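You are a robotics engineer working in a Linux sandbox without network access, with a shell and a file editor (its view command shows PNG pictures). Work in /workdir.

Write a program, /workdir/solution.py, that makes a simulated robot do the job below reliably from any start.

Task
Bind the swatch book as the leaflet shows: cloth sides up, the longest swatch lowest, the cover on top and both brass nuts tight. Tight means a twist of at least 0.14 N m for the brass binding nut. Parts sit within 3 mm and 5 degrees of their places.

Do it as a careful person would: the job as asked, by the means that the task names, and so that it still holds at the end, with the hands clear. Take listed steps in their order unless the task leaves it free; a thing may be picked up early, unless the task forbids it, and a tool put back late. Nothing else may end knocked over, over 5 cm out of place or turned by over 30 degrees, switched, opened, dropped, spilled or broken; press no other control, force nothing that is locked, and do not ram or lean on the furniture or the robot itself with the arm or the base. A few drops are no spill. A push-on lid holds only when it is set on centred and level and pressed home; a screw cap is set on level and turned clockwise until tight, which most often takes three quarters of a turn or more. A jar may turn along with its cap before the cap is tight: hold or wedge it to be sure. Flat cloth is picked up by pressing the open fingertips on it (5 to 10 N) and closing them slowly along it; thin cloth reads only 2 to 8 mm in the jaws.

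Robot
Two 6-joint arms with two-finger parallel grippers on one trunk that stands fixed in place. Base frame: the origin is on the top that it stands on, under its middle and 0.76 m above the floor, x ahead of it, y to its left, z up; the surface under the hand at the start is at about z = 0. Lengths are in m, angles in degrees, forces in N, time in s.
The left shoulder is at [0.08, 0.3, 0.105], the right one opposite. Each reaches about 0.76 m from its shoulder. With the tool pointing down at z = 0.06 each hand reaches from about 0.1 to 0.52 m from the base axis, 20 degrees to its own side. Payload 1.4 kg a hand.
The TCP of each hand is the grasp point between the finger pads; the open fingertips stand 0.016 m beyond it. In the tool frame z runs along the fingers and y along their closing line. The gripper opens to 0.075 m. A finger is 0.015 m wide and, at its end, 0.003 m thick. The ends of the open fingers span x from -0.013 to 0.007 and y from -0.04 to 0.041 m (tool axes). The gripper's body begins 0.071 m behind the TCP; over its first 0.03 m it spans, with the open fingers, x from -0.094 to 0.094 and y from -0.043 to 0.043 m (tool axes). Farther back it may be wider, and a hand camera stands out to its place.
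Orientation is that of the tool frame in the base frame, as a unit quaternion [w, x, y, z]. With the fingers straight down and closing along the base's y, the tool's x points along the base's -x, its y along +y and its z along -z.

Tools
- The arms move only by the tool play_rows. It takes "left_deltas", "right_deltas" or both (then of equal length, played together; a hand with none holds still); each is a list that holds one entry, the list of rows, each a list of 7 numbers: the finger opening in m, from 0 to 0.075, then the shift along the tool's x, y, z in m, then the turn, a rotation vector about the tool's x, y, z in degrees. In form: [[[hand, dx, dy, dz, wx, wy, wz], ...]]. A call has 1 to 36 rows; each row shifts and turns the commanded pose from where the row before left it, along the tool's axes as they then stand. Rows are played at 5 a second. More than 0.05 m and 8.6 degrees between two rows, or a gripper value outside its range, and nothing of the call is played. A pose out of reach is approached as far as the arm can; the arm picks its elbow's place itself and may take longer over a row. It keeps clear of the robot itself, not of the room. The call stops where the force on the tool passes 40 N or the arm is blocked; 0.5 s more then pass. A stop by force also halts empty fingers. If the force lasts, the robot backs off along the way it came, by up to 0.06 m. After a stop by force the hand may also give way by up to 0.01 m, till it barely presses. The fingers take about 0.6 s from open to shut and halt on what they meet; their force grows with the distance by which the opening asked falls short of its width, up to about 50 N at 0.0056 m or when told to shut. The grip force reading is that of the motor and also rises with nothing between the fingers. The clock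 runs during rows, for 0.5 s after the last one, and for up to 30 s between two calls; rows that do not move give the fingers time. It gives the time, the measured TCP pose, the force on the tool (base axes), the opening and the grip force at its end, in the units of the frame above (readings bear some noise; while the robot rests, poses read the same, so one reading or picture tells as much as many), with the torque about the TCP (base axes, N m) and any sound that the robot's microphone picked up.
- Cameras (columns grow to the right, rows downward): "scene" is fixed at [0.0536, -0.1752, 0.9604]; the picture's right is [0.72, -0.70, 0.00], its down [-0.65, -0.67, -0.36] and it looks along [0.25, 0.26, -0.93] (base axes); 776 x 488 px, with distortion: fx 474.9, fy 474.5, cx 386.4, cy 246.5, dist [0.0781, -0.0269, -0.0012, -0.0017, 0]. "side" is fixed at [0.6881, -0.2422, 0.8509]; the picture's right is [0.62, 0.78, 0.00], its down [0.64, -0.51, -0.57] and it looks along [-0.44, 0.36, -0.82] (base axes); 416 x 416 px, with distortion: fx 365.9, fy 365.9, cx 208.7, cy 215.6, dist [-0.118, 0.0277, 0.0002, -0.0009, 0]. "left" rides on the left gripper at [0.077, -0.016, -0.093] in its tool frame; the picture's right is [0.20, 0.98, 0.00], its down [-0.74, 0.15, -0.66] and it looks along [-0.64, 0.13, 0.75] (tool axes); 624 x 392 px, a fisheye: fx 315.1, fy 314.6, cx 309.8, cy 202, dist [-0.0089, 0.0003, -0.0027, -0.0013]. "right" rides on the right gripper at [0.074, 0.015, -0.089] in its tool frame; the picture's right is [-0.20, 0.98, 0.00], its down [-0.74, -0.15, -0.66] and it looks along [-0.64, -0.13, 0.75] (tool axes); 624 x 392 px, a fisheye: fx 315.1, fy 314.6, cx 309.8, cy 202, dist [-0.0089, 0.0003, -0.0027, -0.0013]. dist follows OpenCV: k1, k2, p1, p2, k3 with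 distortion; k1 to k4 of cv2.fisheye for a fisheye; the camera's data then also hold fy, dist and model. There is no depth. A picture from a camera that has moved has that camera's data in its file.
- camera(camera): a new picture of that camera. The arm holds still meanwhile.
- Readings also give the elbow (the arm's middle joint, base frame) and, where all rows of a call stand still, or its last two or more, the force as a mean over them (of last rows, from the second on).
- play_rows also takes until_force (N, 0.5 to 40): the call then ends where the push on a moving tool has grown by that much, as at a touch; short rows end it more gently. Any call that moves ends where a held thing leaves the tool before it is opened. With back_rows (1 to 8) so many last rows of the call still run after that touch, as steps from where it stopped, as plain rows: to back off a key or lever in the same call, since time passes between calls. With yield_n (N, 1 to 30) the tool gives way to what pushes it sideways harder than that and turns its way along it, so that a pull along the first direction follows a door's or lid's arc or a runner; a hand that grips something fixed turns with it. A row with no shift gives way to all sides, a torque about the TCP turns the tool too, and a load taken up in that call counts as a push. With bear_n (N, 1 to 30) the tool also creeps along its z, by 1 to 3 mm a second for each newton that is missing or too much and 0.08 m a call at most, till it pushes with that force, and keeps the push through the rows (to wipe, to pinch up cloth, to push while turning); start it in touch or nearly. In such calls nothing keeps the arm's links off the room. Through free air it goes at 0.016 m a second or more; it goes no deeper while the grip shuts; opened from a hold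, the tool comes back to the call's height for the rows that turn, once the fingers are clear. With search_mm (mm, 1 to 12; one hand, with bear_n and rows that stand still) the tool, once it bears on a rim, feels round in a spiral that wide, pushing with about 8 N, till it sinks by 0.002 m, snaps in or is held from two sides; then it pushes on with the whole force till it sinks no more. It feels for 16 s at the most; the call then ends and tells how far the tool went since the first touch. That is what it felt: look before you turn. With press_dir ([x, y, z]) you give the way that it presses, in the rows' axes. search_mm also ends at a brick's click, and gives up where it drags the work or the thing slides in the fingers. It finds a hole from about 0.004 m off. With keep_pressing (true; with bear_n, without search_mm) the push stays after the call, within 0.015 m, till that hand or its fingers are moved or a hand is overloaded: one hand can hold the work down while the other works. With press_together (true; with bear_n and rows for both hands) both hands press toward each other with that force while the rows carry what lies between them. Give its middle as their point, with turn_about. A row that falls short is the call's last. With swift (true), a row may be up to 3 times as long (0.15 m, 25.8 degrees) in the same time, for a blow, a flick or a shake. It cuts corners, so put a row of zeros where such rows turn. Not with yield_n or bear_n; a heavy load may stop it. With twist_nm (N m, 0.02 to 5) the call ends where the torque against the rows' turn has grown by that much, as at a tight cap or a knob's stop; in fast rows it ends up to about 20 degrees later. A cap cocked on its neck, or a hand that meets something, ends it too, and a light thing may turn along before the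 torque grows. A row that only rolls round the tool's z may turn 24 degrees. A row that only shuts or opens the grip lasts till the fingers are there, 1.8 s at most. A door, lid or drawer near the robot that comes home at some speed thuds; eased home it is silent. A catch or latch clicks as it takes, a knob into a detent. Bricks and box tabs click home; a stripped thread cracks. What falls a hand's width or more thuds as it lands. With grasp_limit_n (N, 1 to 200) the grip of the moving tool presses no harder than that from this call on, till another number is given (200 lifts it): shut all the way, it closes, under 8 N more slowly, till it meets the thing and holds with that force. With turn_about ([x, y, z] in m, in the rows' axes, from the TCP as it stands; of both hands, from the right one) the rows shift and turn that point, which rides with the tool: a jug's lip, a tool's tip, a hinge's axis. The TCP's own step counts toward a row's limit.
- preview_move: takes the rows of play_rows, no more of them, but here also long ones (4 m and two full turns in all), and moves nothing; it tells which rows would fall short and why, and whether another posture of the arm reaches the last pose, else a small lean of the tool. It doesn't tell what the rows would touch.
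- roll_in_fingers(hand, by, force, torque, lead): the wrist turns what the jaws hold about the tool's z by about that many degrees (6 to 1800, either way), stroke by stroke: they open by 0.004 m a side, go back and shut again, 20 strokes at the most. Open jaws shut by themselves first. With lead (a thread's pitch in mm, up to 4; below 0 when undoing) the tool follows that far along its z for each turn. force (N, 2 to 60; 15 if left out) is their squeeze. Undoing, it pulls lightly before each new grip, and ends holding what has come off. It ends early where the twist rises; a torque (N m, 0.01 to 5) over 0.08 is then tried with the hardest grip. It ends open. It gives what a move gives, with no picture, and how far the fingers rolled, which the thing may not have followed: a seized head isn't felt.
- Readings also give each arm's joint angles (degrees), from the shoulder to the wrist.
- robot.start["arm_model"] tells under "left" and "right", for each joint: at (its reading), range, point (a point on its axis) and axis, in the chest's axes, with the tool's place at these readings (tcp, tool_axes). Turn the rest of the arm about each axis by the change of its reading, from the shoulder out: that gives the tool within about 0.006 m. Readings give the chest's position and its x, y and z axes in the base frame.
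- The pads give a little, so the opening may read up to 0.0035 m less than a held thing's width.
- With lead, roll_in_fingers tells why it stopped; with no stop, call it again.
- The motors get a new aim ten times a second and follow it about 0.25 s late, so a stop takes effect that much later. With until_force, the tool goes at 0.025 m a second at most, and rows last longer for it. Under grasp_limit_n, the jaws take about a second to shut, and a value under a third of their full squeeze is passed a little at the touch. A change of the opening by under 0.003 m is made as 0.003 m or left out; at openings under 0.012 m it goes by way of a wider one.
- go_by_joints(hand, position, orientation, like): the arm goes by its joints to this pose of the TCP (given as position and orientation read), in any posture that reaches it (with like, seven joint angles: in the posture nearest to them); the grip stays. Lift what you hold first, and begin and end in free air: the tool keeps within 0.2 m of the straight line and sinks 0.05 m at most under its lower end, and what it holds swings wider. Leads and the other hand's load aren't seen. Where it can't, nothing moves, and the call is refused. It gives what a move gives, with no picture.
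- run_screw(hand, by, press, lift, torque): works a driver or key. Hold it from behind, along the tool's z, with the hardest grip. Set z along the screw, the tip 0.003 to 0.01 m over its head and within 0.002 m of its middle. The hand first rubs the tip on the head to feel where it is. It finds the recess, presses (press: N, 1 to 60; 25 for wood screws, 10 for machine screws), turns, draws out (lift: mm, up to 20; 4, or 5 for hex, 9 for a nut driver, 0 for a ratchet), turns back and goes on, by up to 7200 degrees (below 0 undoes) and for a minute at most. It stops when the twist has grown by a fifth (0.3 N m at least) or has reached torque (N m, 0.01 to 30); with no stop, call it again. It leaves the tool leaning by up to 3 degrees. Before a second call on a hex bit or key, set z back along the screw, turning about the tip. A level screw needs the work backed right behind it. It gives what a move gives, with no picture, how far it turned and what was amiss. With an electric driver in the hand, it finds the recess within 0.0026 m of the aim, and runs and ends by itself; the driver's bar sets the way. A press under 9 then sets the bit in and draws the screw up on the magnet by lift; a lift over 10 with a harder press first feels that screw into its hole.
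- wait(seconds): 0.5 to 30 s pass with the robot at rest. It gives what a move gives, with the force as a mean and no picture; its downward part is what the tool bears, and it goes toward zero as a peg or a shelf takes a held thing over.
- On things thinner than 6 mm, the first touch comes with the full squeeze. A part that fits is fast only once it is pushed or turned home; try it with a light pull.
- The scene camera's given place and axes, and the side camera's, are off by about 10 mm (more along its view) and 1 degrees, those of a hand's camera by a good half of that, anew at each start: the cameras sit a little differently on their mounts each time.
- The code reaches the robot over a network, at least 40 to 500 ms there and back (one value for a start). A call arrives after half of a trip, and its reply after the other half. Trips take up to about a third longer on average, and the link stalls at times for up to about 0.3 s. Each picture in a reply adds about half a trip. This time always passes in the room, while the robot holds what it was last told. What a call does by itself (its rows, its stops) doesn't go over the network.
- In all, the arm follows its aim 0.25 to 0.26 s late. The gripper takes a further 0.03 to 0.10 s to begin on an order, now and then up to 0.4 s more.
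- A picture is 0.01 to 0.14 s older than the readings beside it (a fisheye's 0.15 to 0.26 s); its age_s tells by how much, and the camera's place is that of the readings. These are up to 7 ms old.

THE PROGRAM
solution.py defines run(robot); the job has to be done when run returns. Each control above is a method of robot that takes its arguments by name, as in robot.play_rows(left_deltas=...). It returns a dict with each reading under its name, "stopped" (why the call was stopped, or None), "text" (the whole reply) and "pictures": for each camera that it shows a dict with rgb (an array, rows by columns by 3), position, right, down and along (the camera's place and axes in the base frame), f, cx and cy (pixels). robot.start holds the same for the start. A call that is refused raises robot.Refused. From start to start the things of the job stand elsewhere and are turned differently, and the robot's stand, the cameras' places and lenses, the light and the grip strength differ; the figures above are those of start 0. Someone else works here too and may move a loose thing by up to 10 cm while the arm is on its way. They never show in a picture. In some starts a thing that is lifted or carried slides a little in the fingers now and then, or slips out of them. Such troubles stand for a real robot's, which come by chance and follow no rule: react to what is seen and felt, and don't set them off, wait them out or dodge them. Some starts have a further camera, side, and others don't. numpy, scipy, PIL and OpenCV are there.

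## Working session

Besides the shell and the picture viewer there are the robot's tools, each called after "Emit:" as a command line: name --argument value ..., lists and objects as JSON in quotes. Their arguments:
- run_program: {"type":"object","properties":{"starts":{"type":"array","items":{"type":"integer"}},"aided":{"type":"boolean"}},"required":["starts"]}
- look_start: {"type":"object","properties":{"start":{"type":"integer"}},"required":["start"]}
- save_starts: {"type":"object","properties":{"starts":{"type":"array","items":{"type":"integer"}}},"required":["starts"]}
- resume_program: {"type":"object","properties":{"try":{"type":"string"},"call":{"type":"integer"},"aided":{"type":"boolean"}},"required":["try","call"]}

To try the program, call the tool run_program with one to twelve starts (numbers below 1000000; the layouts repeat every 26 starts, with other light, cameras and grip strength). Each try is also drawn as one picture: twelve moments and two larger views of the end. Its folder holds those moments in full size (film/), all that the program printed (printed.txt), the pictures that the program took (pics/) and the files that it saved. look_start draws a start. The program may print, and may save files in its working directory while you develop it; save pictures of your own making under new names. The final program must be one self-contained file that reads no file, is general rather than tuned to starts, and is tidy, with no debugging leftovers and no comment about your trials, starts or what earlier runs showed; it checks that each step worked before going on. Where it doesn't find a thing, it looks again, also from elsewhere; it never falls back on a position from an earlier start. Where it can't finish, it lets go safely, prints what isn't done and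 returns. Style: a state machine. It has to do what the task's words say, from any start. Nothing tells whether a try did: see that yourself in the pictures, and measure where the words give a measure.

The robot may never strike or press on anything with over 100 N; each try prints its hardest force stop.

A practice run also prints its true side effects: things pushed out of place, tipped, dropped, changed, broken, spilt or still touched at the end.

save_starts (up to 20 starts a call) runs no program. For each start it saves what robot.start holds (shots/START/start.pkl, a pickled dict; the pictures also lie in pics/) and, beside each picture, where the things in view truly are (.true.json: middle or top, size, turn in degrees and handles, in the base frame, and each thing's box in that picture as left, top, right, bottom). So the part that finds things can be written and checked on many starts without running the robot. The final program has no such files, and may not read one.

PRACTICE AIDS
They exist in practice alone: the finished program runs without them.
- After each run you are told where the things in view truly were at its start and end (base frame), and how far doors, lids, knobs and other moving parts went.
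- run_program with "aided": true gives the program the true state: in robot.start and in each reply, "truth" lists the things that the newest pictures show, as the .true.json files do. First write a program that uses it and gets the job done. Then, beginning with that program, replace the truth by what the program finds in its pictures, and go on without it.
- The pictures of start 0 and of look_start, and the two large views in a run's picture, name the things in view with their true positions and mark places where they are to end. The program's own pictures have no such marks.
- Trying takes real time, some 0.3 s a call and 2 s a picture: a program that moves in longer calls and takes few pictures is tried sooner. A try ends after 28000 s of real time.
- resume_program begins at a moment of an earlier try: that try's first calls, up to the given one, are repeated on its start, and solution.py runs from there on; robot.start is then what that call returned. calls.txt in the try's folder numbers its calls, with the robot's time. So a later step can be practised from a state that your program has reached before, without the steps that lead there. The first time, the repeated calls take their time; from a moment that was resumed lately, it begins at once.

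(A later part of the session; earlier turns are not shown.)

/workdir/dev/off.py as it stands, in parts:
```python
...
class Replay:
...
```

Emit:
run_program --starts '[160,161,162,164,165,168,174,176,178,179,180,181]'

```text
start 160: the program ran to its end; ended at 808 s after 469 calls; force stops 0; side effects: none; picture: runs/029_start160/film.png
truly, at the start (base frame, m): blue canvas swatch middle [0.317, -0.173, 0.015], turned -112.0 degrees; beige canvas swatch middle [0.167, 0.321, 0.015], turned -84.0 degrees; green canvas swatch middle [0.42, 0.348, 0.015], turned -84.0 degrees; yellow canvas swatch middle [0.159, -0.109, 0.015], turned -112.0 degrees; red canvas swatch middle [0.251, 0.33, 0.015], turned -84.0 degrees; grey canvas swatch middle [0.396, -0.204, 0.015], turned -112.0 degrees; teal canvas swatch middle [0.238, -0.141, 0.015], turned -112.0 degrees; orange canvas swatch middle [0.336, 0.339, 0.015], turned -84.0 degrees; swatch book cover middle [0.439, 0.074, 0.015], turned -115.0 degrees; brass binding nut middle [0.379, 0.185, 0.007], turned -84.0 degrees; brass binding nut middle [0.473, -0.015, 0.007], turned -36.0 degrees; rain hood middle [0.36, -0.4, 0.016], turned 0.0 degrees; swatch rest middle [0.293, 0.335, 0.007], turned -84.0 degrees; swatch rest middle [0.277, -0.157, 0.007], turned -112.0 degrees; cracked louver middle [0.23, -0.41, 0.017], turned 0.0 degrees; knurled hood nut middle [0.5, -0.49, 0.012], turned 0.0 degrees
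truly, at the end (base frame, m): blue canvas swatch middle [0.28, 0.063, 0.013], turned -89.0 degrees; beige canvas swatch middle [0.279, 0.069, 0.017], turned -90.0 degrees; green canvas swatch middle [0.281, 0.074, 0.021], turned -89.0 degrees; yellow canvas swatch middle [0.279, 0.08, 0.025], turned -89.0 degrees; red canvas swatch middle [0.28, 0.085, 0.029], turned -89.0 degrees; grey canvas swatch middle [0.28, 0.091, 0.033], turned -89.0 degrees; teal canvas swatch middle [0.28, 0.096, 0.037], turned -89.0 degrees; orange canvas swatch middle [0.28, 0.102, 0.041], turned -89.0 degrees; swatch book cover middle [0.279, 0.107, 0.045], turned -90.0 degrees; brass binding nut middle [0.279, 0.138, 0.054], turned -115.0 degrees; brass binding nut middle [0.28, 0.09, 0.054], turned -80.0 degrees; cracked louver middle [0.23, -0.41, 0.017], turned 0.0 degrees; scrap tray middle [0.215, -0.56, 0.014], turned 0.0 degrees; swatch rest middle [0.293, 0.335, 0.007], turned -84.0 degrees; cover pole middle [0.38, -0.55, 0.099], turned 0.0 degrees; rain hood middle [0.36, -0.4, 0.016], turned 0.0 degrees
Setback with the second nut: it has slid too far in the fingers
The book is bound.

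start 161: the program ran to its end; ended at 896 s after 510 calls; force stops 0; side effects: none; picture: runs/029_start161/film.png
truly, at the start (base frame, m): blue canvas swatch middle [0.355, -0.158, 0.015], turned -77.0 degrees; beige canvas swatch middle [0.19, 0.303, 0.015], turned -96.0 degrees; green canvas swatch middle [0.444, 0.275, 0.015], turned -96.0 degrees; yellow canvas swatch middle [0.189, -0.197, 0.015], turned -77.0 degrees; red canvas swatch middle [0.275, 0.293, 0.015], turned -96.0 degrees; grey canvas swatch middle [0.437, -0.138, 0.015], turned -77.0 degrees; teal canvas swatch middle [0.272, -0.178, 0.015], turned -77.0 degrees; orange canvas swatch middle [0.359, 0.284, 0.015], turned -96.0 degrees; swatch book cover middle [0.412, 0.073, 0.015], turned -90.0 degrees; brass binding nut middle [0.198, 0.132, 0.007], turned 95.0 degrees; brass binding nut middle [0.395, 0.151, 0.007], turned -84.0 degrees; swatch rest middle [0.316, 0.289, 0.007], turned -96.0 degrees; rain hood middle [0.36, -0.4, 0.016], turned 0.0 degrees; swatch rest middle [0.313, -0.168, 0.007], turned -77.0 degrees; cracked louver middle [0.23, -0.41, 0.017], turned 0.0 degrees; knurled hood nut middle [0.5, -0.49, 0.012], turned 0.0 degrees
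truly, at the end (base frame, m): blue canvas swatch middle [0.281, 0.062, 0.013], turned -89.0 degrees; beige canvas swatch middle [0.28, 0.067, 0.017], turned -89.0 degrees; green canvas swatch middle [0.281, 0.073, 0.021], turned -89.0 degrees; yellow canvas swatch middle [0.281, 0.078, 0.025], turned -89.0 degrees; red canvas swatch middle [0.28, 0.083, 0.029], turned -90.0 degrees; grey canvas swatch middle [0.28, 0.088, 0.033], turned -89.0 degrees; teal canvas swatch middle [0.28, 0.094, 0.037], turned -89.0 degrees; orange canvas swatch middle [0.28, 0.099, 0.041], turned -90.0 degrees; swatch book cover middle [0.279, 0.105, 0.045], turned -90.0 degrees; brass binding nut middle [0.28, 0.136, 0.054], turned -92.0 degrees; brass binding nut middle [0.28, 0.088, 0.054], turned -129.0 degrees; cracked louver middle [0.23, -0.41, 0.017], turned 0.0 degrees; scrap tray middle [0.215, -0.56, 0.014], turned 0.0 degrees; cover pole middle [0.38, -0.55, 0.099], turned 0.0 degrees; swatch rest middle [0.316, 0.289, 0.007], turned -96.0 degrees; rain hood middle [0.36, -0.4, 0.016], turned 0.0 degrees
Setback with the swatch of 164 mm: the left arm was stopped: stopped in row 25 (left hand): the held thing left the tool; the commanded pose is now the measured one
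Setback with the swatch of 120 mm: the right arm was stopped: stopped in row 6 (right hand): the held thing left the tool; the commanded pose is now the measured one
Setback with the swatch of 120 mm: the right arm was stopped: stopped in row 5 (right hand): the held thing left the tool; the commanded pose is now the measured one
The book is bound.

start 162: the program ran to its end; ended at 817 s after 411 calls; force stops 0; side effects: none; picture: runs/029_start162/film.png
truly, at the start (base frame, m): blue canvas swatch middle [0.37, -0.21, 0.015], turned -109.0 degrees; beige canvas swatch middle [0.193, 0.281, 0.015], turned -68.0 degrees; green canvas swatch middle [0.429, 0.377, 0.015], turned -68.0 degrees; yellow canvas swatch middle [0.209, -0.155, 0.015], turned -109.0 degrees; red canvas swatch middle [0.272, 0.313, 0.015], turned -68.0 degrees; grey canvas swatch middle [0.451, -0.237, 0.015], turned -109.0 degrees; teal canvas swatch middle [0.29, -0.182, 0.015], turned -109.0 degrees; orange canvas swatch middle [0.35, 0.345, 0.015], turned -68.0 degrees; swatch book cover middle [0.415, 0.027, 0.015], turned -84.0 degrees; brass binding nut middle [0.132, 0.077, 0.007], turned 136.0 degrees; brass binding nut middle [0.378, 0.181, 0.007], turned -71.0 degrees; swatch rest middle [0.311, 0.329, 0.007], turned -68.0 degrees; rain hood middle [0.36, -0.4, 0.016], turned 0.0 degrees; swatch rest middle [0.33, -0.196, 0.007], turned -109.0 degrees; cracked louver middle [0.23, -0.41, 0.017], turned 0.0 degrees; knurled hood nut middle [0.5, -0.49, 0.012], turned 0.0 degrees
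truly, at the end (base frame, m): blue canvas swatch middle [0.28, 0.062, 0.013], turned -90.0 degrees; beige canvas swatch middle [0.28, 0.068, 0.017], turned -90.0 degrees; green canvas swatch middle [0.28, 0.073, 0.021], turned -90.0 degrees; yellow canvas swatch middle [0.281, 0.079, 0.025], turned -90.0 degrees; red canvas swatch middle [0.28, 0.084, 0.029], turned -90.0 degrees; grey canvas swatch middle [0.28, 0.09, 0.033], turned -90.0 degrees; teal canvas swatch middle [0.281, 0.095, 0.037], turned -90.0 degrees; orange canvas swatch middle [0.281, 0.101, 0.041], turned -90.0 degrees; swatch book cover middle [0.28, 0.107, 0.045], turned -89.0 degrees; brass binding nut middle [0.281, 0.089, 0.054], turned -90.0 degrees; brass binding nut middle [0.28, 0.137, 0.054], turned -106.0 degrees; cracked louver middle [0.23, -0.41, 0.017], turned 0.0 degrees; scrap tray middle [0.215, -0.56, 0.014], turned 0.0 degrees; rain hood middle [0.36, -0.4, 0.016], turned 0.0 degrees; cover pole middle [0.38, -0.55, 0.099], turned 0.0 degrees; swatch rest middle [0.311, 0.329, 0.007], turned -68.0 degrees
Setback with the first nut: it is no longer under the hand
The book is bound.

start 164: the program ran to its end; ended at 892 s after 455 calls; force stops 0; side effects: none; picture: runs/029_start164/film.png
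truly, at the start (base frame, m): blue canvas swatch middle [0.379, -0.136, 0.015], turned -71.0 degrees; beige canvas swatch middle [0.197, 0.365, 0.015], turned -103.0 degrees; green canvas swatch middle [0.445, 0.307, 0.015], turned -103.0 degrees; yellow canvas swatch middle [0.218, -0.192, 0.015], turned -71.0 degrees; red canvas swatch middle [0.28, 0.346, 0.015], turned -103.0 degrees; grey canvas swatch middle [0.459, -0.108, 0.015], turned -71.0 degrees; teal canvas swatch middle [0.298, -0.164, 0.015], turned -71.0 degrees; orange canvas swatch middle [0.363, 0.326, 0.015], turned -103.0 degrees; swatch book cover middle [0.396, 0.153, 0.015], turned -82.0 degrees; brass binding nut middle [0.503, 0.124, 0.007], turned 81.0 degrees; brass binding nut middle [0.171, 0.035, 0.007], turned -151.0 degrees; swatch rest middle [0.321, 0.336, 0.007], turned -103.0 degrees; rain hood middle [0.36, -0.4, 0.016], turned 0.0 degrees; swatch rest middle [0.396, 0.153, 0.007], turned -82.0 degrees; swatch rest middle [0.338, -0.151, 0.007], turned -71.0 degrees; cracked louver middle [0.23, -0.41, 0.017], turned 0.0 degrees
truly, at the end (base frame, m): blue canvas swatch middle [0.281, 0.062, 0.013], turned -89.0 degrees; beige canvas swatch middle [0.279, 0.066, 0.017], turned -89.0 degrees; green canvas swatch middle [0.281, 0.072, 0.021], turned -89.0 degrees; yellow canvas swatch middle [0.28, 0.078, 0.025], turned -89.0 degrees; red canvas swatch middle [0.281, 0.083, 0.029], turned -89.0 degrees; grey canvas swatch middle [0.279, 0.089, 0.033], turned -89.0 degrees; teal canvas swatch middle [0.28, 0.095, 0.037], turned -89.0 degrees; orange canvas swatch middle [0.28, 0.1, 0.041], turned -89.0 degrees; swatch book cover middle [0.279, 0.105, 0.045], turned -89.0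 degrees; brass binding nut middle [0.28, 0.088, 0.054], turned 36.0 degrees; brass binding nut middle [0.279, 0.136, 0.054], turned -9.0 degrees; cracked louver middle [0.23, -0.41, 0.017], turned 0.0 degrees; scrap tray middle [0.215, -0.56, 0.014], turned 0.0 degrees; swatch rest middle [0.321, 0.336, 0.007], turned -103.0 degrees; cover pole middle [0.38, -0.55, 0.099], turned 0.0 degrees; rain hood middle [0.36, -0.4, 0.016], turned 0.0 degrees
The book is bound.

start 165: the program ran to its end; ended at 1041 s after 456 calls; force stops 0; side effects: none; picture: runs/029_start165/film.png
truly, at the start (base frame, m): blue canvas swatch middle [0.351, -0.155, 0.015], turned -67.0 degrees; beige canvas swatch middle [0.184, 0.321, 0.015], turned -100.0 degrees; green canvas swatch middle [0.436, 0.278, 0.015], turned -100.0 degrees; yellow canvas swatch middle [0.195, -0.222, 0.015], turned -67.0 degrees; red canvas swatch middle [0.268, 0.307, 0.015], turned -100.0 degrees; grey canvas swatch middle [0.429, -0.121, 0.015], turned -67.0 degrees; teal canvas swatch middle [0.273, -0.189, 0.015], turned -67.0 degrees; orange canvas swatch middle [0.352, 0.292, 0.015], turned -100.0 degrees; swatch book cover middle [0.416, 0.088, 0.015], turned -80.0 degrees; brass binding nut middle [0.538, 0.357, 0.007], turned -94.0 degrees; brass binding nut middle [0.382, 0.165, 0.007], turned 130.0 degrees; swatch rest middle [0.309, 0.3, 0.007], turned -100.0 degrees; rain hood middle [0.36, -0.4, 0.016], turned 0.0 degrees; swatch rest middle [0.311, -0.172, 0.007], turned -67.0 degrees; cracked louver middle [0.23, -0.41, 0.017], turned 0.0 degrees; swatch rest middle [0.416, 0.088, 0.007], turned -80.0 degrees
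truly, at the end (base frame, m): blue canvas swatch middle [0.281, 0.063, 0.013], turned -89.0 degrees; beige canvas swatch middle [0.28, 0.067, 0.017], turned -90.0 degrees; green canvas swatch middle [0.28, 0.073, 0.021], turned -90.0 degrees; yellow canvas swatch middle [0.281, 0.079, 0.025], turned -89.0 degrees; red canvas swatch middle [0.28, 0.084, 0.029], turned -89.0 degrees; grey canvas swatch middle [0.28, 0.09, 0.033], turned -90.0 degrees; teal canvas swatch middle [0.279, 0.094, 0.037], turned -89.0 degrees; orange canvas swatch middle [0.28, 0.1, 0.041], turned -90.0 degrees; swatch book cover middle [0.279, 0.106, 0.045], turned -90.0 degrees; brass binding nut middle [0.28, 0.089, 0.054], turned -51.0 degrees; brass binding nut middle [0.279, 0.137, 0.054], turned 103.0 degrees; cracked louver middle [0.23, -0.41, 0.017], turned 0.0 degrees; scrap tray middle [0.215, -0.56, 0.014], turned 0.0 degrees; cover pole middle [0.38, -0.55, 0.099], turned 0.0 degrees; rain hood middle [0.36, -0.4, 0.016], turned 0.0 degrees; swatch rest middle [0.31, 0.3, 0.007], turned -100.0 degrees
The book is bound.

start 168: the program ran to its end; ended at 973 s after 483 calls; force stops 0; side effects: none; picture: runs/029_start168/film.png
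truly, at the start (base frame, m): blue canvas swatch middle [0.357, -0.204, 0.015], turned -72.0 degrees; beige canvas swatch middle [0.17, 0.284, 0.015], turned -85.0 degrees; green canvas swatch middle [0.424, 0.308, 0.015], turned -85.0 degrees; yellow canvas swatch middle [0.195, -0.257, 0.015], turned -72.0 degrees; red canvas swatch middle [0.254, 0.292, 0.015], turned -85.0 degrees; grey canvas swatch middle [0.438, -0.178, 0.015], turned -72.0 degrees; teal canvas swatch middle [0.276, -0.231, 0.015], turned -72.0 degrees; orange canvas swatch middle [0.339, 0.3, 0.015], turned -85.0 degrees; swatch book cover middle [0.422, -0.015, 0.015], turned -73.0 degrees; brass binding nut middle [0.419, 0.177, 0.007], turned 111.0 degrees; brass binding nut middle [0.169, 0.009, 0.007], turned -117.0 degrees; swatch rest middle [0.296, 0.296, 0.007], turned -85.0 degrees; rain hood middle [0.36, -0.4, 0.016], turned 0.0 degrees; swatch rest middle [0.316, -0.218, 0.007], turned -72.0 degrees; cracked louver middle [0.23, -0.41, 0.017], turned 0.0 degrees; knurled hood nut middle [0.5, -0.49, 0.012], turned 0.0 degrees
truly, at the end (base frame, m): blue canvas swatch middle [0.281, 0.063, 0.013], turned -89.0 degrees; beige canvas swatch middle [0.28, 0.068, 0.017], turned -90.0 degrees; green canvas swatch middle [0.28, 0.073, 0.021], turned -90.0 degrees; yellow canvas swatch middle [0.281, 0.079, 0.025], turned -89.0 degrees; red canvas swatch middle [0.28, 0.084, 0.029], turned -89.0 degrees; grey canvas swatch middle [0.28, 0.09, 0.033], turned -90.0 degrees; teal canvas swatch middle [0.28, 0.096, 0.037], turned -89.0 degrees; orange canvas swatch middle [0.28, 0.1, 0.041], turned -89.0 degrees; swatch book cover middle [0.28, 0.106, 0.045], turned -90.0 degrees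; brass binding nut middle [0.28, 0.089, 0.054], turned 67.0 degrees; brass binding nut middle [0.279, 0.137, 0.054], turned 37.0 degrees; cracked louver middle [0.23, -0.41, 0.017], turned 0.0 degrees; scrap tray middle [0.215, -0.56, 0.014], turned 0.0 degrees; rain hood middle [0.36, -0.4, 0.016], turned 0.0 degrees; cover pole middle [0.38, -0.55, 0.099], turned 0.0 degrees; swatch rest middle [0.296, 0.296, 0.007], turned -85.0 degrees
The book is bound.

start 174: the program ran to its end; ended at 845 s after 448 calls; force stops 0; side effects: none; picture: runs/029_start174/film.png
truly, at the start (base frame, m): blue canvas swatch middle [0.301, -0.103, 0.015], turned -105.0 degrees; beige canvas swatch middle [0.166, 0.386, 0.015], turned -91.0 degrees; green canvas swatch middle [0.421, 0.383, 0.015], turned -91.0 degrees; yellow canvas swatch middle [0.137, -0.06, 0.015], turned -105.0 degrees; red canvas swatch middle [0.251, 0.385, 0.015], turned -91.0 degrees; grey canvas swatch middle [0.383, -0.124, 0.015], turned -105.0 degrees; teal canvas swatch middle [0.219, -0.082, 0.015], turned -105.0 degrees; orange canvas swatch middle [0.336, 0.384, 0.015], turned -91.0 degrees; swatch book cover middle [0.427, 0.204, 0.015], turned -89.0 degrees; brass binding nut middle [0.184, 0.208, 0.007], turned 9.0 degrees; brass binding nut middle [0.483, -0.15, 0.007], turned 104.0 degrees; rain hood middle [0.36, -0.3, 0.016], turned 0.0 degrees; swatch rest middle [0.427, 0.204, 0.007], turned -89.0 degrees; swatch rest middle [0.293, 0.385, 0.007], turned -91.0 degrees; cover pole middle [0.38, -0.45, 0.099], turned 0.0 degrees; knurled hood nut middle [0.5, -0.39, 0.012], turned 0.0 degrees
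truly, at the end (base frame, m): blue canvas swatch middle [0.281, 0.161, 0.013], turned -89.0 degrees; beige canvas swatch middle [0.28, 0.167, 0.017], turned -89.0 degrees; green canvas swatch middle [0.279, 0.172, 0.021], turned -90.0 degrees; yellow canvas swatch middle [0.28, 0.178, 0.025], turned -90.0 degrees; red canvas swatch middle [0.279, 0.184, 0.029], turned -90.0 degrees; grey canvas swatch middle [0.279, 0.189, 0.033], turned -90.0 degrees; teal canvas swatch middle [0.279, 0.194, 0.037], turned -90.0 degrees; orange canvas swatch middle [0.279, 0.2, 0.041], turned -90.0 degrees; swatch book cover middle [0.279, 0.205, 0.045], turned -90.0 degrees; brass binding nut middle [0.279, 0.236, 0.054], turned -177.0 degrees; brass binding nut middle [0.28, 0.188, 0.054], turned -119.0 degrees; scrap tray middle [0.215, -0.46, 0.014], turned 0.0 degrees; cracked louver middle [0.23, -0.31, 0.017], turned 0.0 degrees; swatch rest middle [0.293, 0.385, 0.007], turned -91.0 degrees; cover pole middle [0.38, -0.45, 0.099], turned 0.0 degrees; rain hood middle [0.36, -0.3, 0.016], turned 0.0 degrees
Setback with the swatch of 120 mm: the right arm was stopped: stopped in row 6 (right hand): the held thing left the tool; the commanded pose is now the measured one
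The book is bound.

start 176: the program ran to its end; ended at 993 s after 492 calls; force stops 0; side effects: none; picture: runs/029_start176/film.png
truly, at the start (base frame, m): blue canvas swatch middle [0.366, -0.195, 0.015], turned -94.0 degrees; beige canvas swatch middle [0.208, 0.333, 0.015], turned -96.0 degrees; green canvas swatch middle [0.461, 0.307, 0.015], turned -96.0 degrees; yellow canvas swatch middle [0.196, -0.183, 0.015], turned -94.0 degrees; red canvas swatch middle [0.292, 0.324, 0.015], turned -96.0 degrees; grey canvas swatch middle [0.451, -0.201, 0.015], turned -94.0 degrees; teal canvas swatch middle [0.281, -0.189, 0.015], turned -94.0 degrees; orange canvas swatch middle [0.377, 0.315, 0.015], turned -96.0 degrees; swatch book cover middle [0.414, 0.024, 0.015], turned -110.0 degrees; brass binding nut middle [0.2, -0.019, 0.007], turned 90.0 degrees; brass binding nut middle [0.524, -0.084, 0.007], turned 162.0 degrees; swatch rest middle [0.334, 0.32, 0.007], turned -96.0 degrees; rain hood middle [0.36, -0.4, 0.016], turned 0.0 degrees; swatch rest middle [0.323, -0.192, 0.007], turned -94.0 degrees; cracked louver middle [0.23, -0.41, 0.017], turned 0.0 degrees; knurled hood nut middle [0.5, -0.49, 0.012], turned 0.0 degrees
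truly, at the end (base frame, m): blue canvas swatch middle [0.281, 0.061, 0.013], turned -90.0 degrees; beige canvas swatch middle [0.281, 0.067, 0.017], turned -90.0 degrees; green canvas swatch middle [0.28, 0.072, 0.021], turned -90.0 degrees; yellow canvas swatch middle [0.281, 0.077, 0.025], turned -90.0 degrees; red canvas swatch middle [0.28, 0.083, 0.029], turned -90.0 degrees; grey canvas swatch middle [0.28, 0.088, 0.033], turned -90.0 degrees; teal canvas swatch middle [0.281, 0.094, 0.037], turned -90.0 degrees; orange canvas swatch middle [0.28, 0.1, 0.041], turned -90.0 degrees; swatch book cover middle [0.28, 0.105, 0.045], turned -90.0 degrees; brass binding nut middle [0.28, 0.136, 0.054], turned -129.0 degrees; brass binding nut middle [0.281, 0.088, 0.054], turned -60.0 degrees; cracked louver middle [0.23, -0.41, 0.017], turned 0.0 degrees; scrap tray middle [0.215, -0.56, 0.014], turned 0.0 degrees; cover pole middle [0.38, -0.55, 0.099], turned 0.0 degrees; rain hood middle [0.36, -0.4, 0.016], turned 0.0 degrees; swatch rest middle [0.334, 0.32, 0.007], turned -96.0 degrees
The book is bound.

start 178: the program ran to its end; ended at 766 s after 345 calls; force stops 1, the hardest at 40 N; side effects: none; picture: runs/029_start178/film.png
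truly, at the start (base frame, m): blue canvas swatch middle [0.371, -0.209, 0.015], turned -83.0 degrees; beige canvas swatch middle [0.237, 0.333, 0.015], turned -98.0 degrees; green canvas swatch middle [0.49, 0.299, 0.015], turned -98.0 degrees; yellow canvas swatch middle [0.202, -0.23, 0.015], turned -83.0 degrees; red canvas swatch middle [0.322, 0.322, 0.015], turned -98.0 degrees; grey canvas swatch middle [0.455, -0.199, 0.015], turned -83.0 degrees; teal canvas swatch middle [0.287, -0.22, 0.015], turned -83.0 degrees; orange canvas swatch middle [0.406, 0.311, 0.015], turned -98.0 degrees; swatch book cover middle [0.433, 0.012, 0.015], turned -109.0 degrees; brass binding nut middle [0.131, -0.037, 0.007], turned -41.0 degrees; brass binding nut middle [0.401, 0.142, 0.007], turned 25.0 degrees; swatch rest middle [0.363, 0.316, 0.007], turned -98.0 degrees; rain hood middle [0.36, -0.4, 0.016], turned 0.0 degrees; swatch rest middle [0.328, -0.215, 0.007], turned -83.0 degrees; cracked louver middle [0.23, -0.41, 0.017], turned 0.0 degrees; knurled hood nut middle [0.5, -0.49, 0.012], turned 0.0 degrees
truly, at the end (base frame, m): blue canvas swatch middle [0.282, 0.063, 0.013], turned -89.0 degrees; beige canvas swatch middle [0.281, 0.068, 0.017], turned -90.0 degrees; green canvas swatch middle [0.281, 0.074, 0.021], turned -90.0 degrees; yellow canvas swatch middle [0.281, 0.08, 0.025], turned -89.0 degrees; red canvas swatch middle [0.281, 0.086, 0.029], turned -89.0 degrees; grey canvas swatch middle [0.281, 0.091, 0.033], turned -89.0 degrees; teal canvas swatch middle [0.212, 0.095, 0.005], turned -90.0 degrees; orange canvas swatch middle [0.406, 0.311, 0.015], turned -98.0 degrees; swatch book cover middle [0.433, 0.012, 0.015], turned -109.0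 degrees; brass binding nut middle [0.131, -0.037, 0.007], turned -41.0 degrees; brass binding nut middle [0.401, 0.142, 0.007], turned 25.0 degrees; cracked louver middle [0.23, -0.41, 0.017], turned 0.0 degrees; scrap tray middle [0.215, -0.56, 0.014], turned 0.0 degrees; rain hood middle [0.36, -0.4, 0.016], turned 0.0 degrees; cover pole middle [0.38, -0.55, 0.099], turned 0.0 degrees; swatch rest middle [0.363, 0.316, 0.007], turned -98.0 degrees
Setback with the swatch of 109 mm: the right arm was stopped: stopped in row 14 (right hand): the held thing left the tool; the commanded pose is now the measured one
Setback with the swatch of 109 mm: it is not in the fingers as it should be
Setback with the swatch of 109 mm: the left arm was stopped: stopped in row 2 (left hand): the force on the tool passed its limit at 40 N (the readings are from after the stop); the commanded pose is now the measured one
Setback with the swatch of 109 mm: the fingers did not close on it
Setback with the swatch of 109 mm: the fingers did not close on it
Setback with the swatch of 109 mm: the fingers did not close on it
Setback with the swatch of 109 mm: the fingers did not close on it
Setback with the swatch of 109 mm: the fingers did not close on it
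Setback with the swatch of 109 mm: the fingers did not close on it
Not done: the swatch of 109 mm, the swatch of 98 mm, the cover, the first nut, the second nut

start 179: the program ran to its end; ended at 730 s after 375 calls; force stops 0; side effects: none; picture: runs/029_start179/film.png
truly, at the start (base frame, m): blue canvas swatch middle [0.29, -0.08, 0.015], turned -73.0 degrees; beige canvas swatch middle [0.167, 0.413, 0.015], turned -81.0 degrees; green canvas swatch middle [0.419, 0.451, 0.015], turned -81.0 degrees; yellow canvas swatch middle [0.127, -0.128, 0.015], turned -73.0 degrees; red canvas swatch middle [0.251, 0.425, 0.015], turned -81.0 degrees; grey canvas swatch middle [0.371, -0.056, 0.015], turned -73.0 degrees; teal canvas swatch middle [0.208, -0.104, 0.015], turned -73.0 degrees; orange canvas swatch middle [0.335, 0.438, 0.015], turned -81.0 degrees; swatch book cover middle [0.394, 0.242, 0.015], turned -70.0 degrees; brass binding nut middle [0.435, 0.161, 0.007], turned 15.0 degrees; brass binding nut middle [0.164, 0.115, 0.007], turned 87.0 degrees; rain hood middle [0.36, -0.3, 0.016], turned 0.0 degrees; cover pole middle [0.38, -0.45, 0.099], turned 0.0 degrees; knurled hood nut middle [0.5, -0.39, 0.012], turned 0.0 degrees; cracked louver middle [0.23, -0.31, 0.017], turned 0.0 degrees; swatch rest middle [0.292, 0.432, 0.007], turned -81.0 degrees
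truly, at the end (base frame, m): blue canvas swatch middle [0.281, 0.162, 0.013], turned -90.0 degrees; beige canvas swatch middle [0.281, 0.167, 0.017], turned -90.0 degrees; green canvas swatch middle [0.281, 0.172, 0.021], turned -90.0 degrees; yellow canvas swatch middle [0.281, 0.178, 0.025], turned -90.0 degrees; red canvas swatch middle [0.281, 0.184, 0.029], turned -90.0 degrees; grey canvas swatch middle [0.281, 0.189, 0.033], turned -90.0 degrees; teal canvas swatch middle [0.281, 0.194, 0.037], turned -90.0 degrees; orange canvas swatch middle [0.281, 0.199, 0.041], turned -90.0 degrees; swatch book cover middle [0.281, 0.206, 0.045], turned -90.0 degrees; brass binding nut middle [0.281, 0.188, 0.054], turned -13.0 degrees; brass binding nut middle [0.28, 0.236, 0.054], turned -107.0 degrees; scrap tray middle [0.215, -0.46, 0.014], turned 0.0 degrees; swatch rest middle [0.292, 0.432, 0.007], turned -81.0 degrees; cracked louver middle [0.23, -0.31, 0.017], turned 0.0 degrees; cover pole middle [0.38, -0.45, 0.099], turned 0.0 degrees; rain hood middle [0.36, -0.3, 0.016], turned 0.0 degrees
The book is bound.

start 180: the program ran to its end; ended at 759 s after 441 calls; force stops 0; side effects: none; picture: runs/029_start180/film.png
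truly, at the start (base frame, m): blue canvas swatch middle [0.263, -0.118, 0.015], turned -91.0 degrees; beige canvas swatch middle [0.167, 0.343, 0.015], turned -78.0 degrees; green canvas swatch middle [0.416, 0.398, 0.015], turned -78.0 degrees; yellow canvas swatch middle [0.094, -0.114, 0.015], turned -91.0 degrees; red canvas swatch middle [0.25, 0.361, 0.015], turned -78.0 degrees; grey canvas swatch middle [0.348, -0.119, 0.015], turned -91.0 degrees; teal canvas swatch middle [0.178, -0.116, 0.015], turned -91.0 degrees; orange canvas swatch middle [0.333, 0.379, 0.015], turned -78.0 degrees; swatch book cover middle [0.407, 0.207, 0.015], turned -108.0 degrees; brass binding nut middle [0.439, -0.056, 0.007], turned -46.0 degrees; brass binding nut middle [0.342, 0.007, 0.007], turned 141.0 degrees; rain hood middle [0.36, -0.3, 0.016], turned 0.0 degrees; swatch rest middle [0.407, 0.207, 0.007], turned -108.0 degrees; cover pole middle [0.38, -0.45, 0.099], turned 0.0 degrees; knurled hood nut middle [0.5, -0.39, 0.012], turned 0.0 degrees; swatch rest middle [0.291, 0.37, 0.007], turned -78.0 degrees
truly, at the end (base frame, m): blue canvas swatch middle [0.28, 0.162, 0.013], turned -89.0 degrees; beige canvas swatch middle [0.279, 0.168, 0.017], turned -89.0 degrees; green canvas swatch middle [0.281, 0.172, 0.021], turned -88.0 degrees; yellow canvas swatch middle [0.28, 0.178, 0.025], turned -89.0 degrees; red canvas swatch middle [0.28, 0.183, 0.029], turned -89.0 degrees; grey canvas swatch middle [0.279, 0.189, 0.033], turned -89.0 degrees; teal canvas swatch middle [0.279, 0.194, 0.037], turned -90.0 degrees; orange canvas swatch middle [0.28, 0.201, 0.041], turned -89.0 degrees; swatch book cover middle [0.279, 0.206, 0.045], turned -89.0 degrees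; brass binding nut middle [0.28, 0.188, 0.054], turned -179.0 degrees; brass binding nut middle [0.279, 0.236, 0.054], turned -50.0 degrees; scrap tray middle [0.215, -0.46, 0.014], turned 0.0 degrees; swatch rest middle [0.291, 0.37, 0.007], turned -78.0 degrees; cracked louver middle [0.23, -0.31, 0.017], turned 0.0 degrees; cover pole middle [0.38, -0.45, 0.099], turned 0.0 degrees; rain hood middle [0.36, -0.3, 0.016], turned 0.0 degrees
The book is bound.

start 181: the program ran to its end; ended at 852 s after 418 calls; force stops 0; side effects: none; picture: runs/029_start181/film.png
truly, at the start (base frame, m): blue canvas swatch middle [0.36, -0.219, 0.015], turned -91.0 degrees; beige canvas swatch middle [0.209, 0.238, 0.015], turned -70.0 degrees; green canvas swatch middle [0.448, 0.326, 0.015], turned -70.0 degrees; yellow canvas swatch middle [0.19, -0.218, 0.015], turned -91.0 degrees; red canvas swatch middle [0.288, 0.268, 0.015], turned -70.0 degrees; grey canvas swatch middle [0.445, -0.22, 0.015], turned -91.0 degrees; teal canvas swatch middle [0.275, -0.218, 0.015], turned -91.0 degrees; orange canvas swatch middle [0.368, 0.297, 0.015], turned -70.0 degrees; swatch book cover middle [0.393, -0.035, 0.015], turned -94.0 degrees; brass binding nut middle [0.391, 0.158, 0.007], turned 124.0 degrees; brass binding nut middle [0.36, 0.087, 0.007], turned 88.0 degrees; swatch rest middle [0.328, 0.282, 0.007], turned -70.0 degrees; swatch rest middle [0.317, -0.219, 0.007], turned -91.0 degrees; swatch rest middle [0.393, -0.035, 0.007], turned -94.0 degrees; rain hood middle [0.36, -0.45, 0.016], turned 0.0 degrees; swatch book back middle [0.28, 0.01, 0.031], turned -90.0 degrees
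truly, at the end (base frame, m): blue canvas swatch middle [0.279, 0.013, 0.013], turned -90.0 degrees; beige canvas swatch middle [0.28, 0.018, 0.017], turned -90.0 degrees; green canvas swatch middle [0.28, 0.023, 0.021], turned -90.0 degrees; yellow canvas swatch middle [0.281, 0.029, 0.025], turned -89.0 degrees; red canvas swatch middle [0.279, 0.035, 0.029], turned -90.0 degrees; grey canvas swatch middle [0.28, 0.039, 0.033], turned -89.0 degrees; teal canvas swatch middle [0.28, 0.046, 0.037], turned -89.0 degrees; orange canvas swatch middle [0.279, 0.05, 0.041], turned -90.0 degrees; swatch book cover middle [0.28, 0.056, 0.045], turned -89.0 degrees; brass binding nut middle [0.279, 0.087, 0.054], turned 80.0 degrees; brass binding nut middle [0.28, 0.039, 0.054], turned 155.0 degrees; cracked louver middle [0.23, -0.46, 0.017], turned 0.0 degrees; scrap tray middle [0.215, -0.61, 0.014], turned 0.0 degrees; rain hood middle [0.36, -0.45, 0.016], turned 0.0 degrees; cover pole middle [0.38, -0.6, 0.099], turned 0.0 degrees; swatch rest middle [0.328, 0.282, 0.007], turned -70.0 degrees
The book is bound.
```

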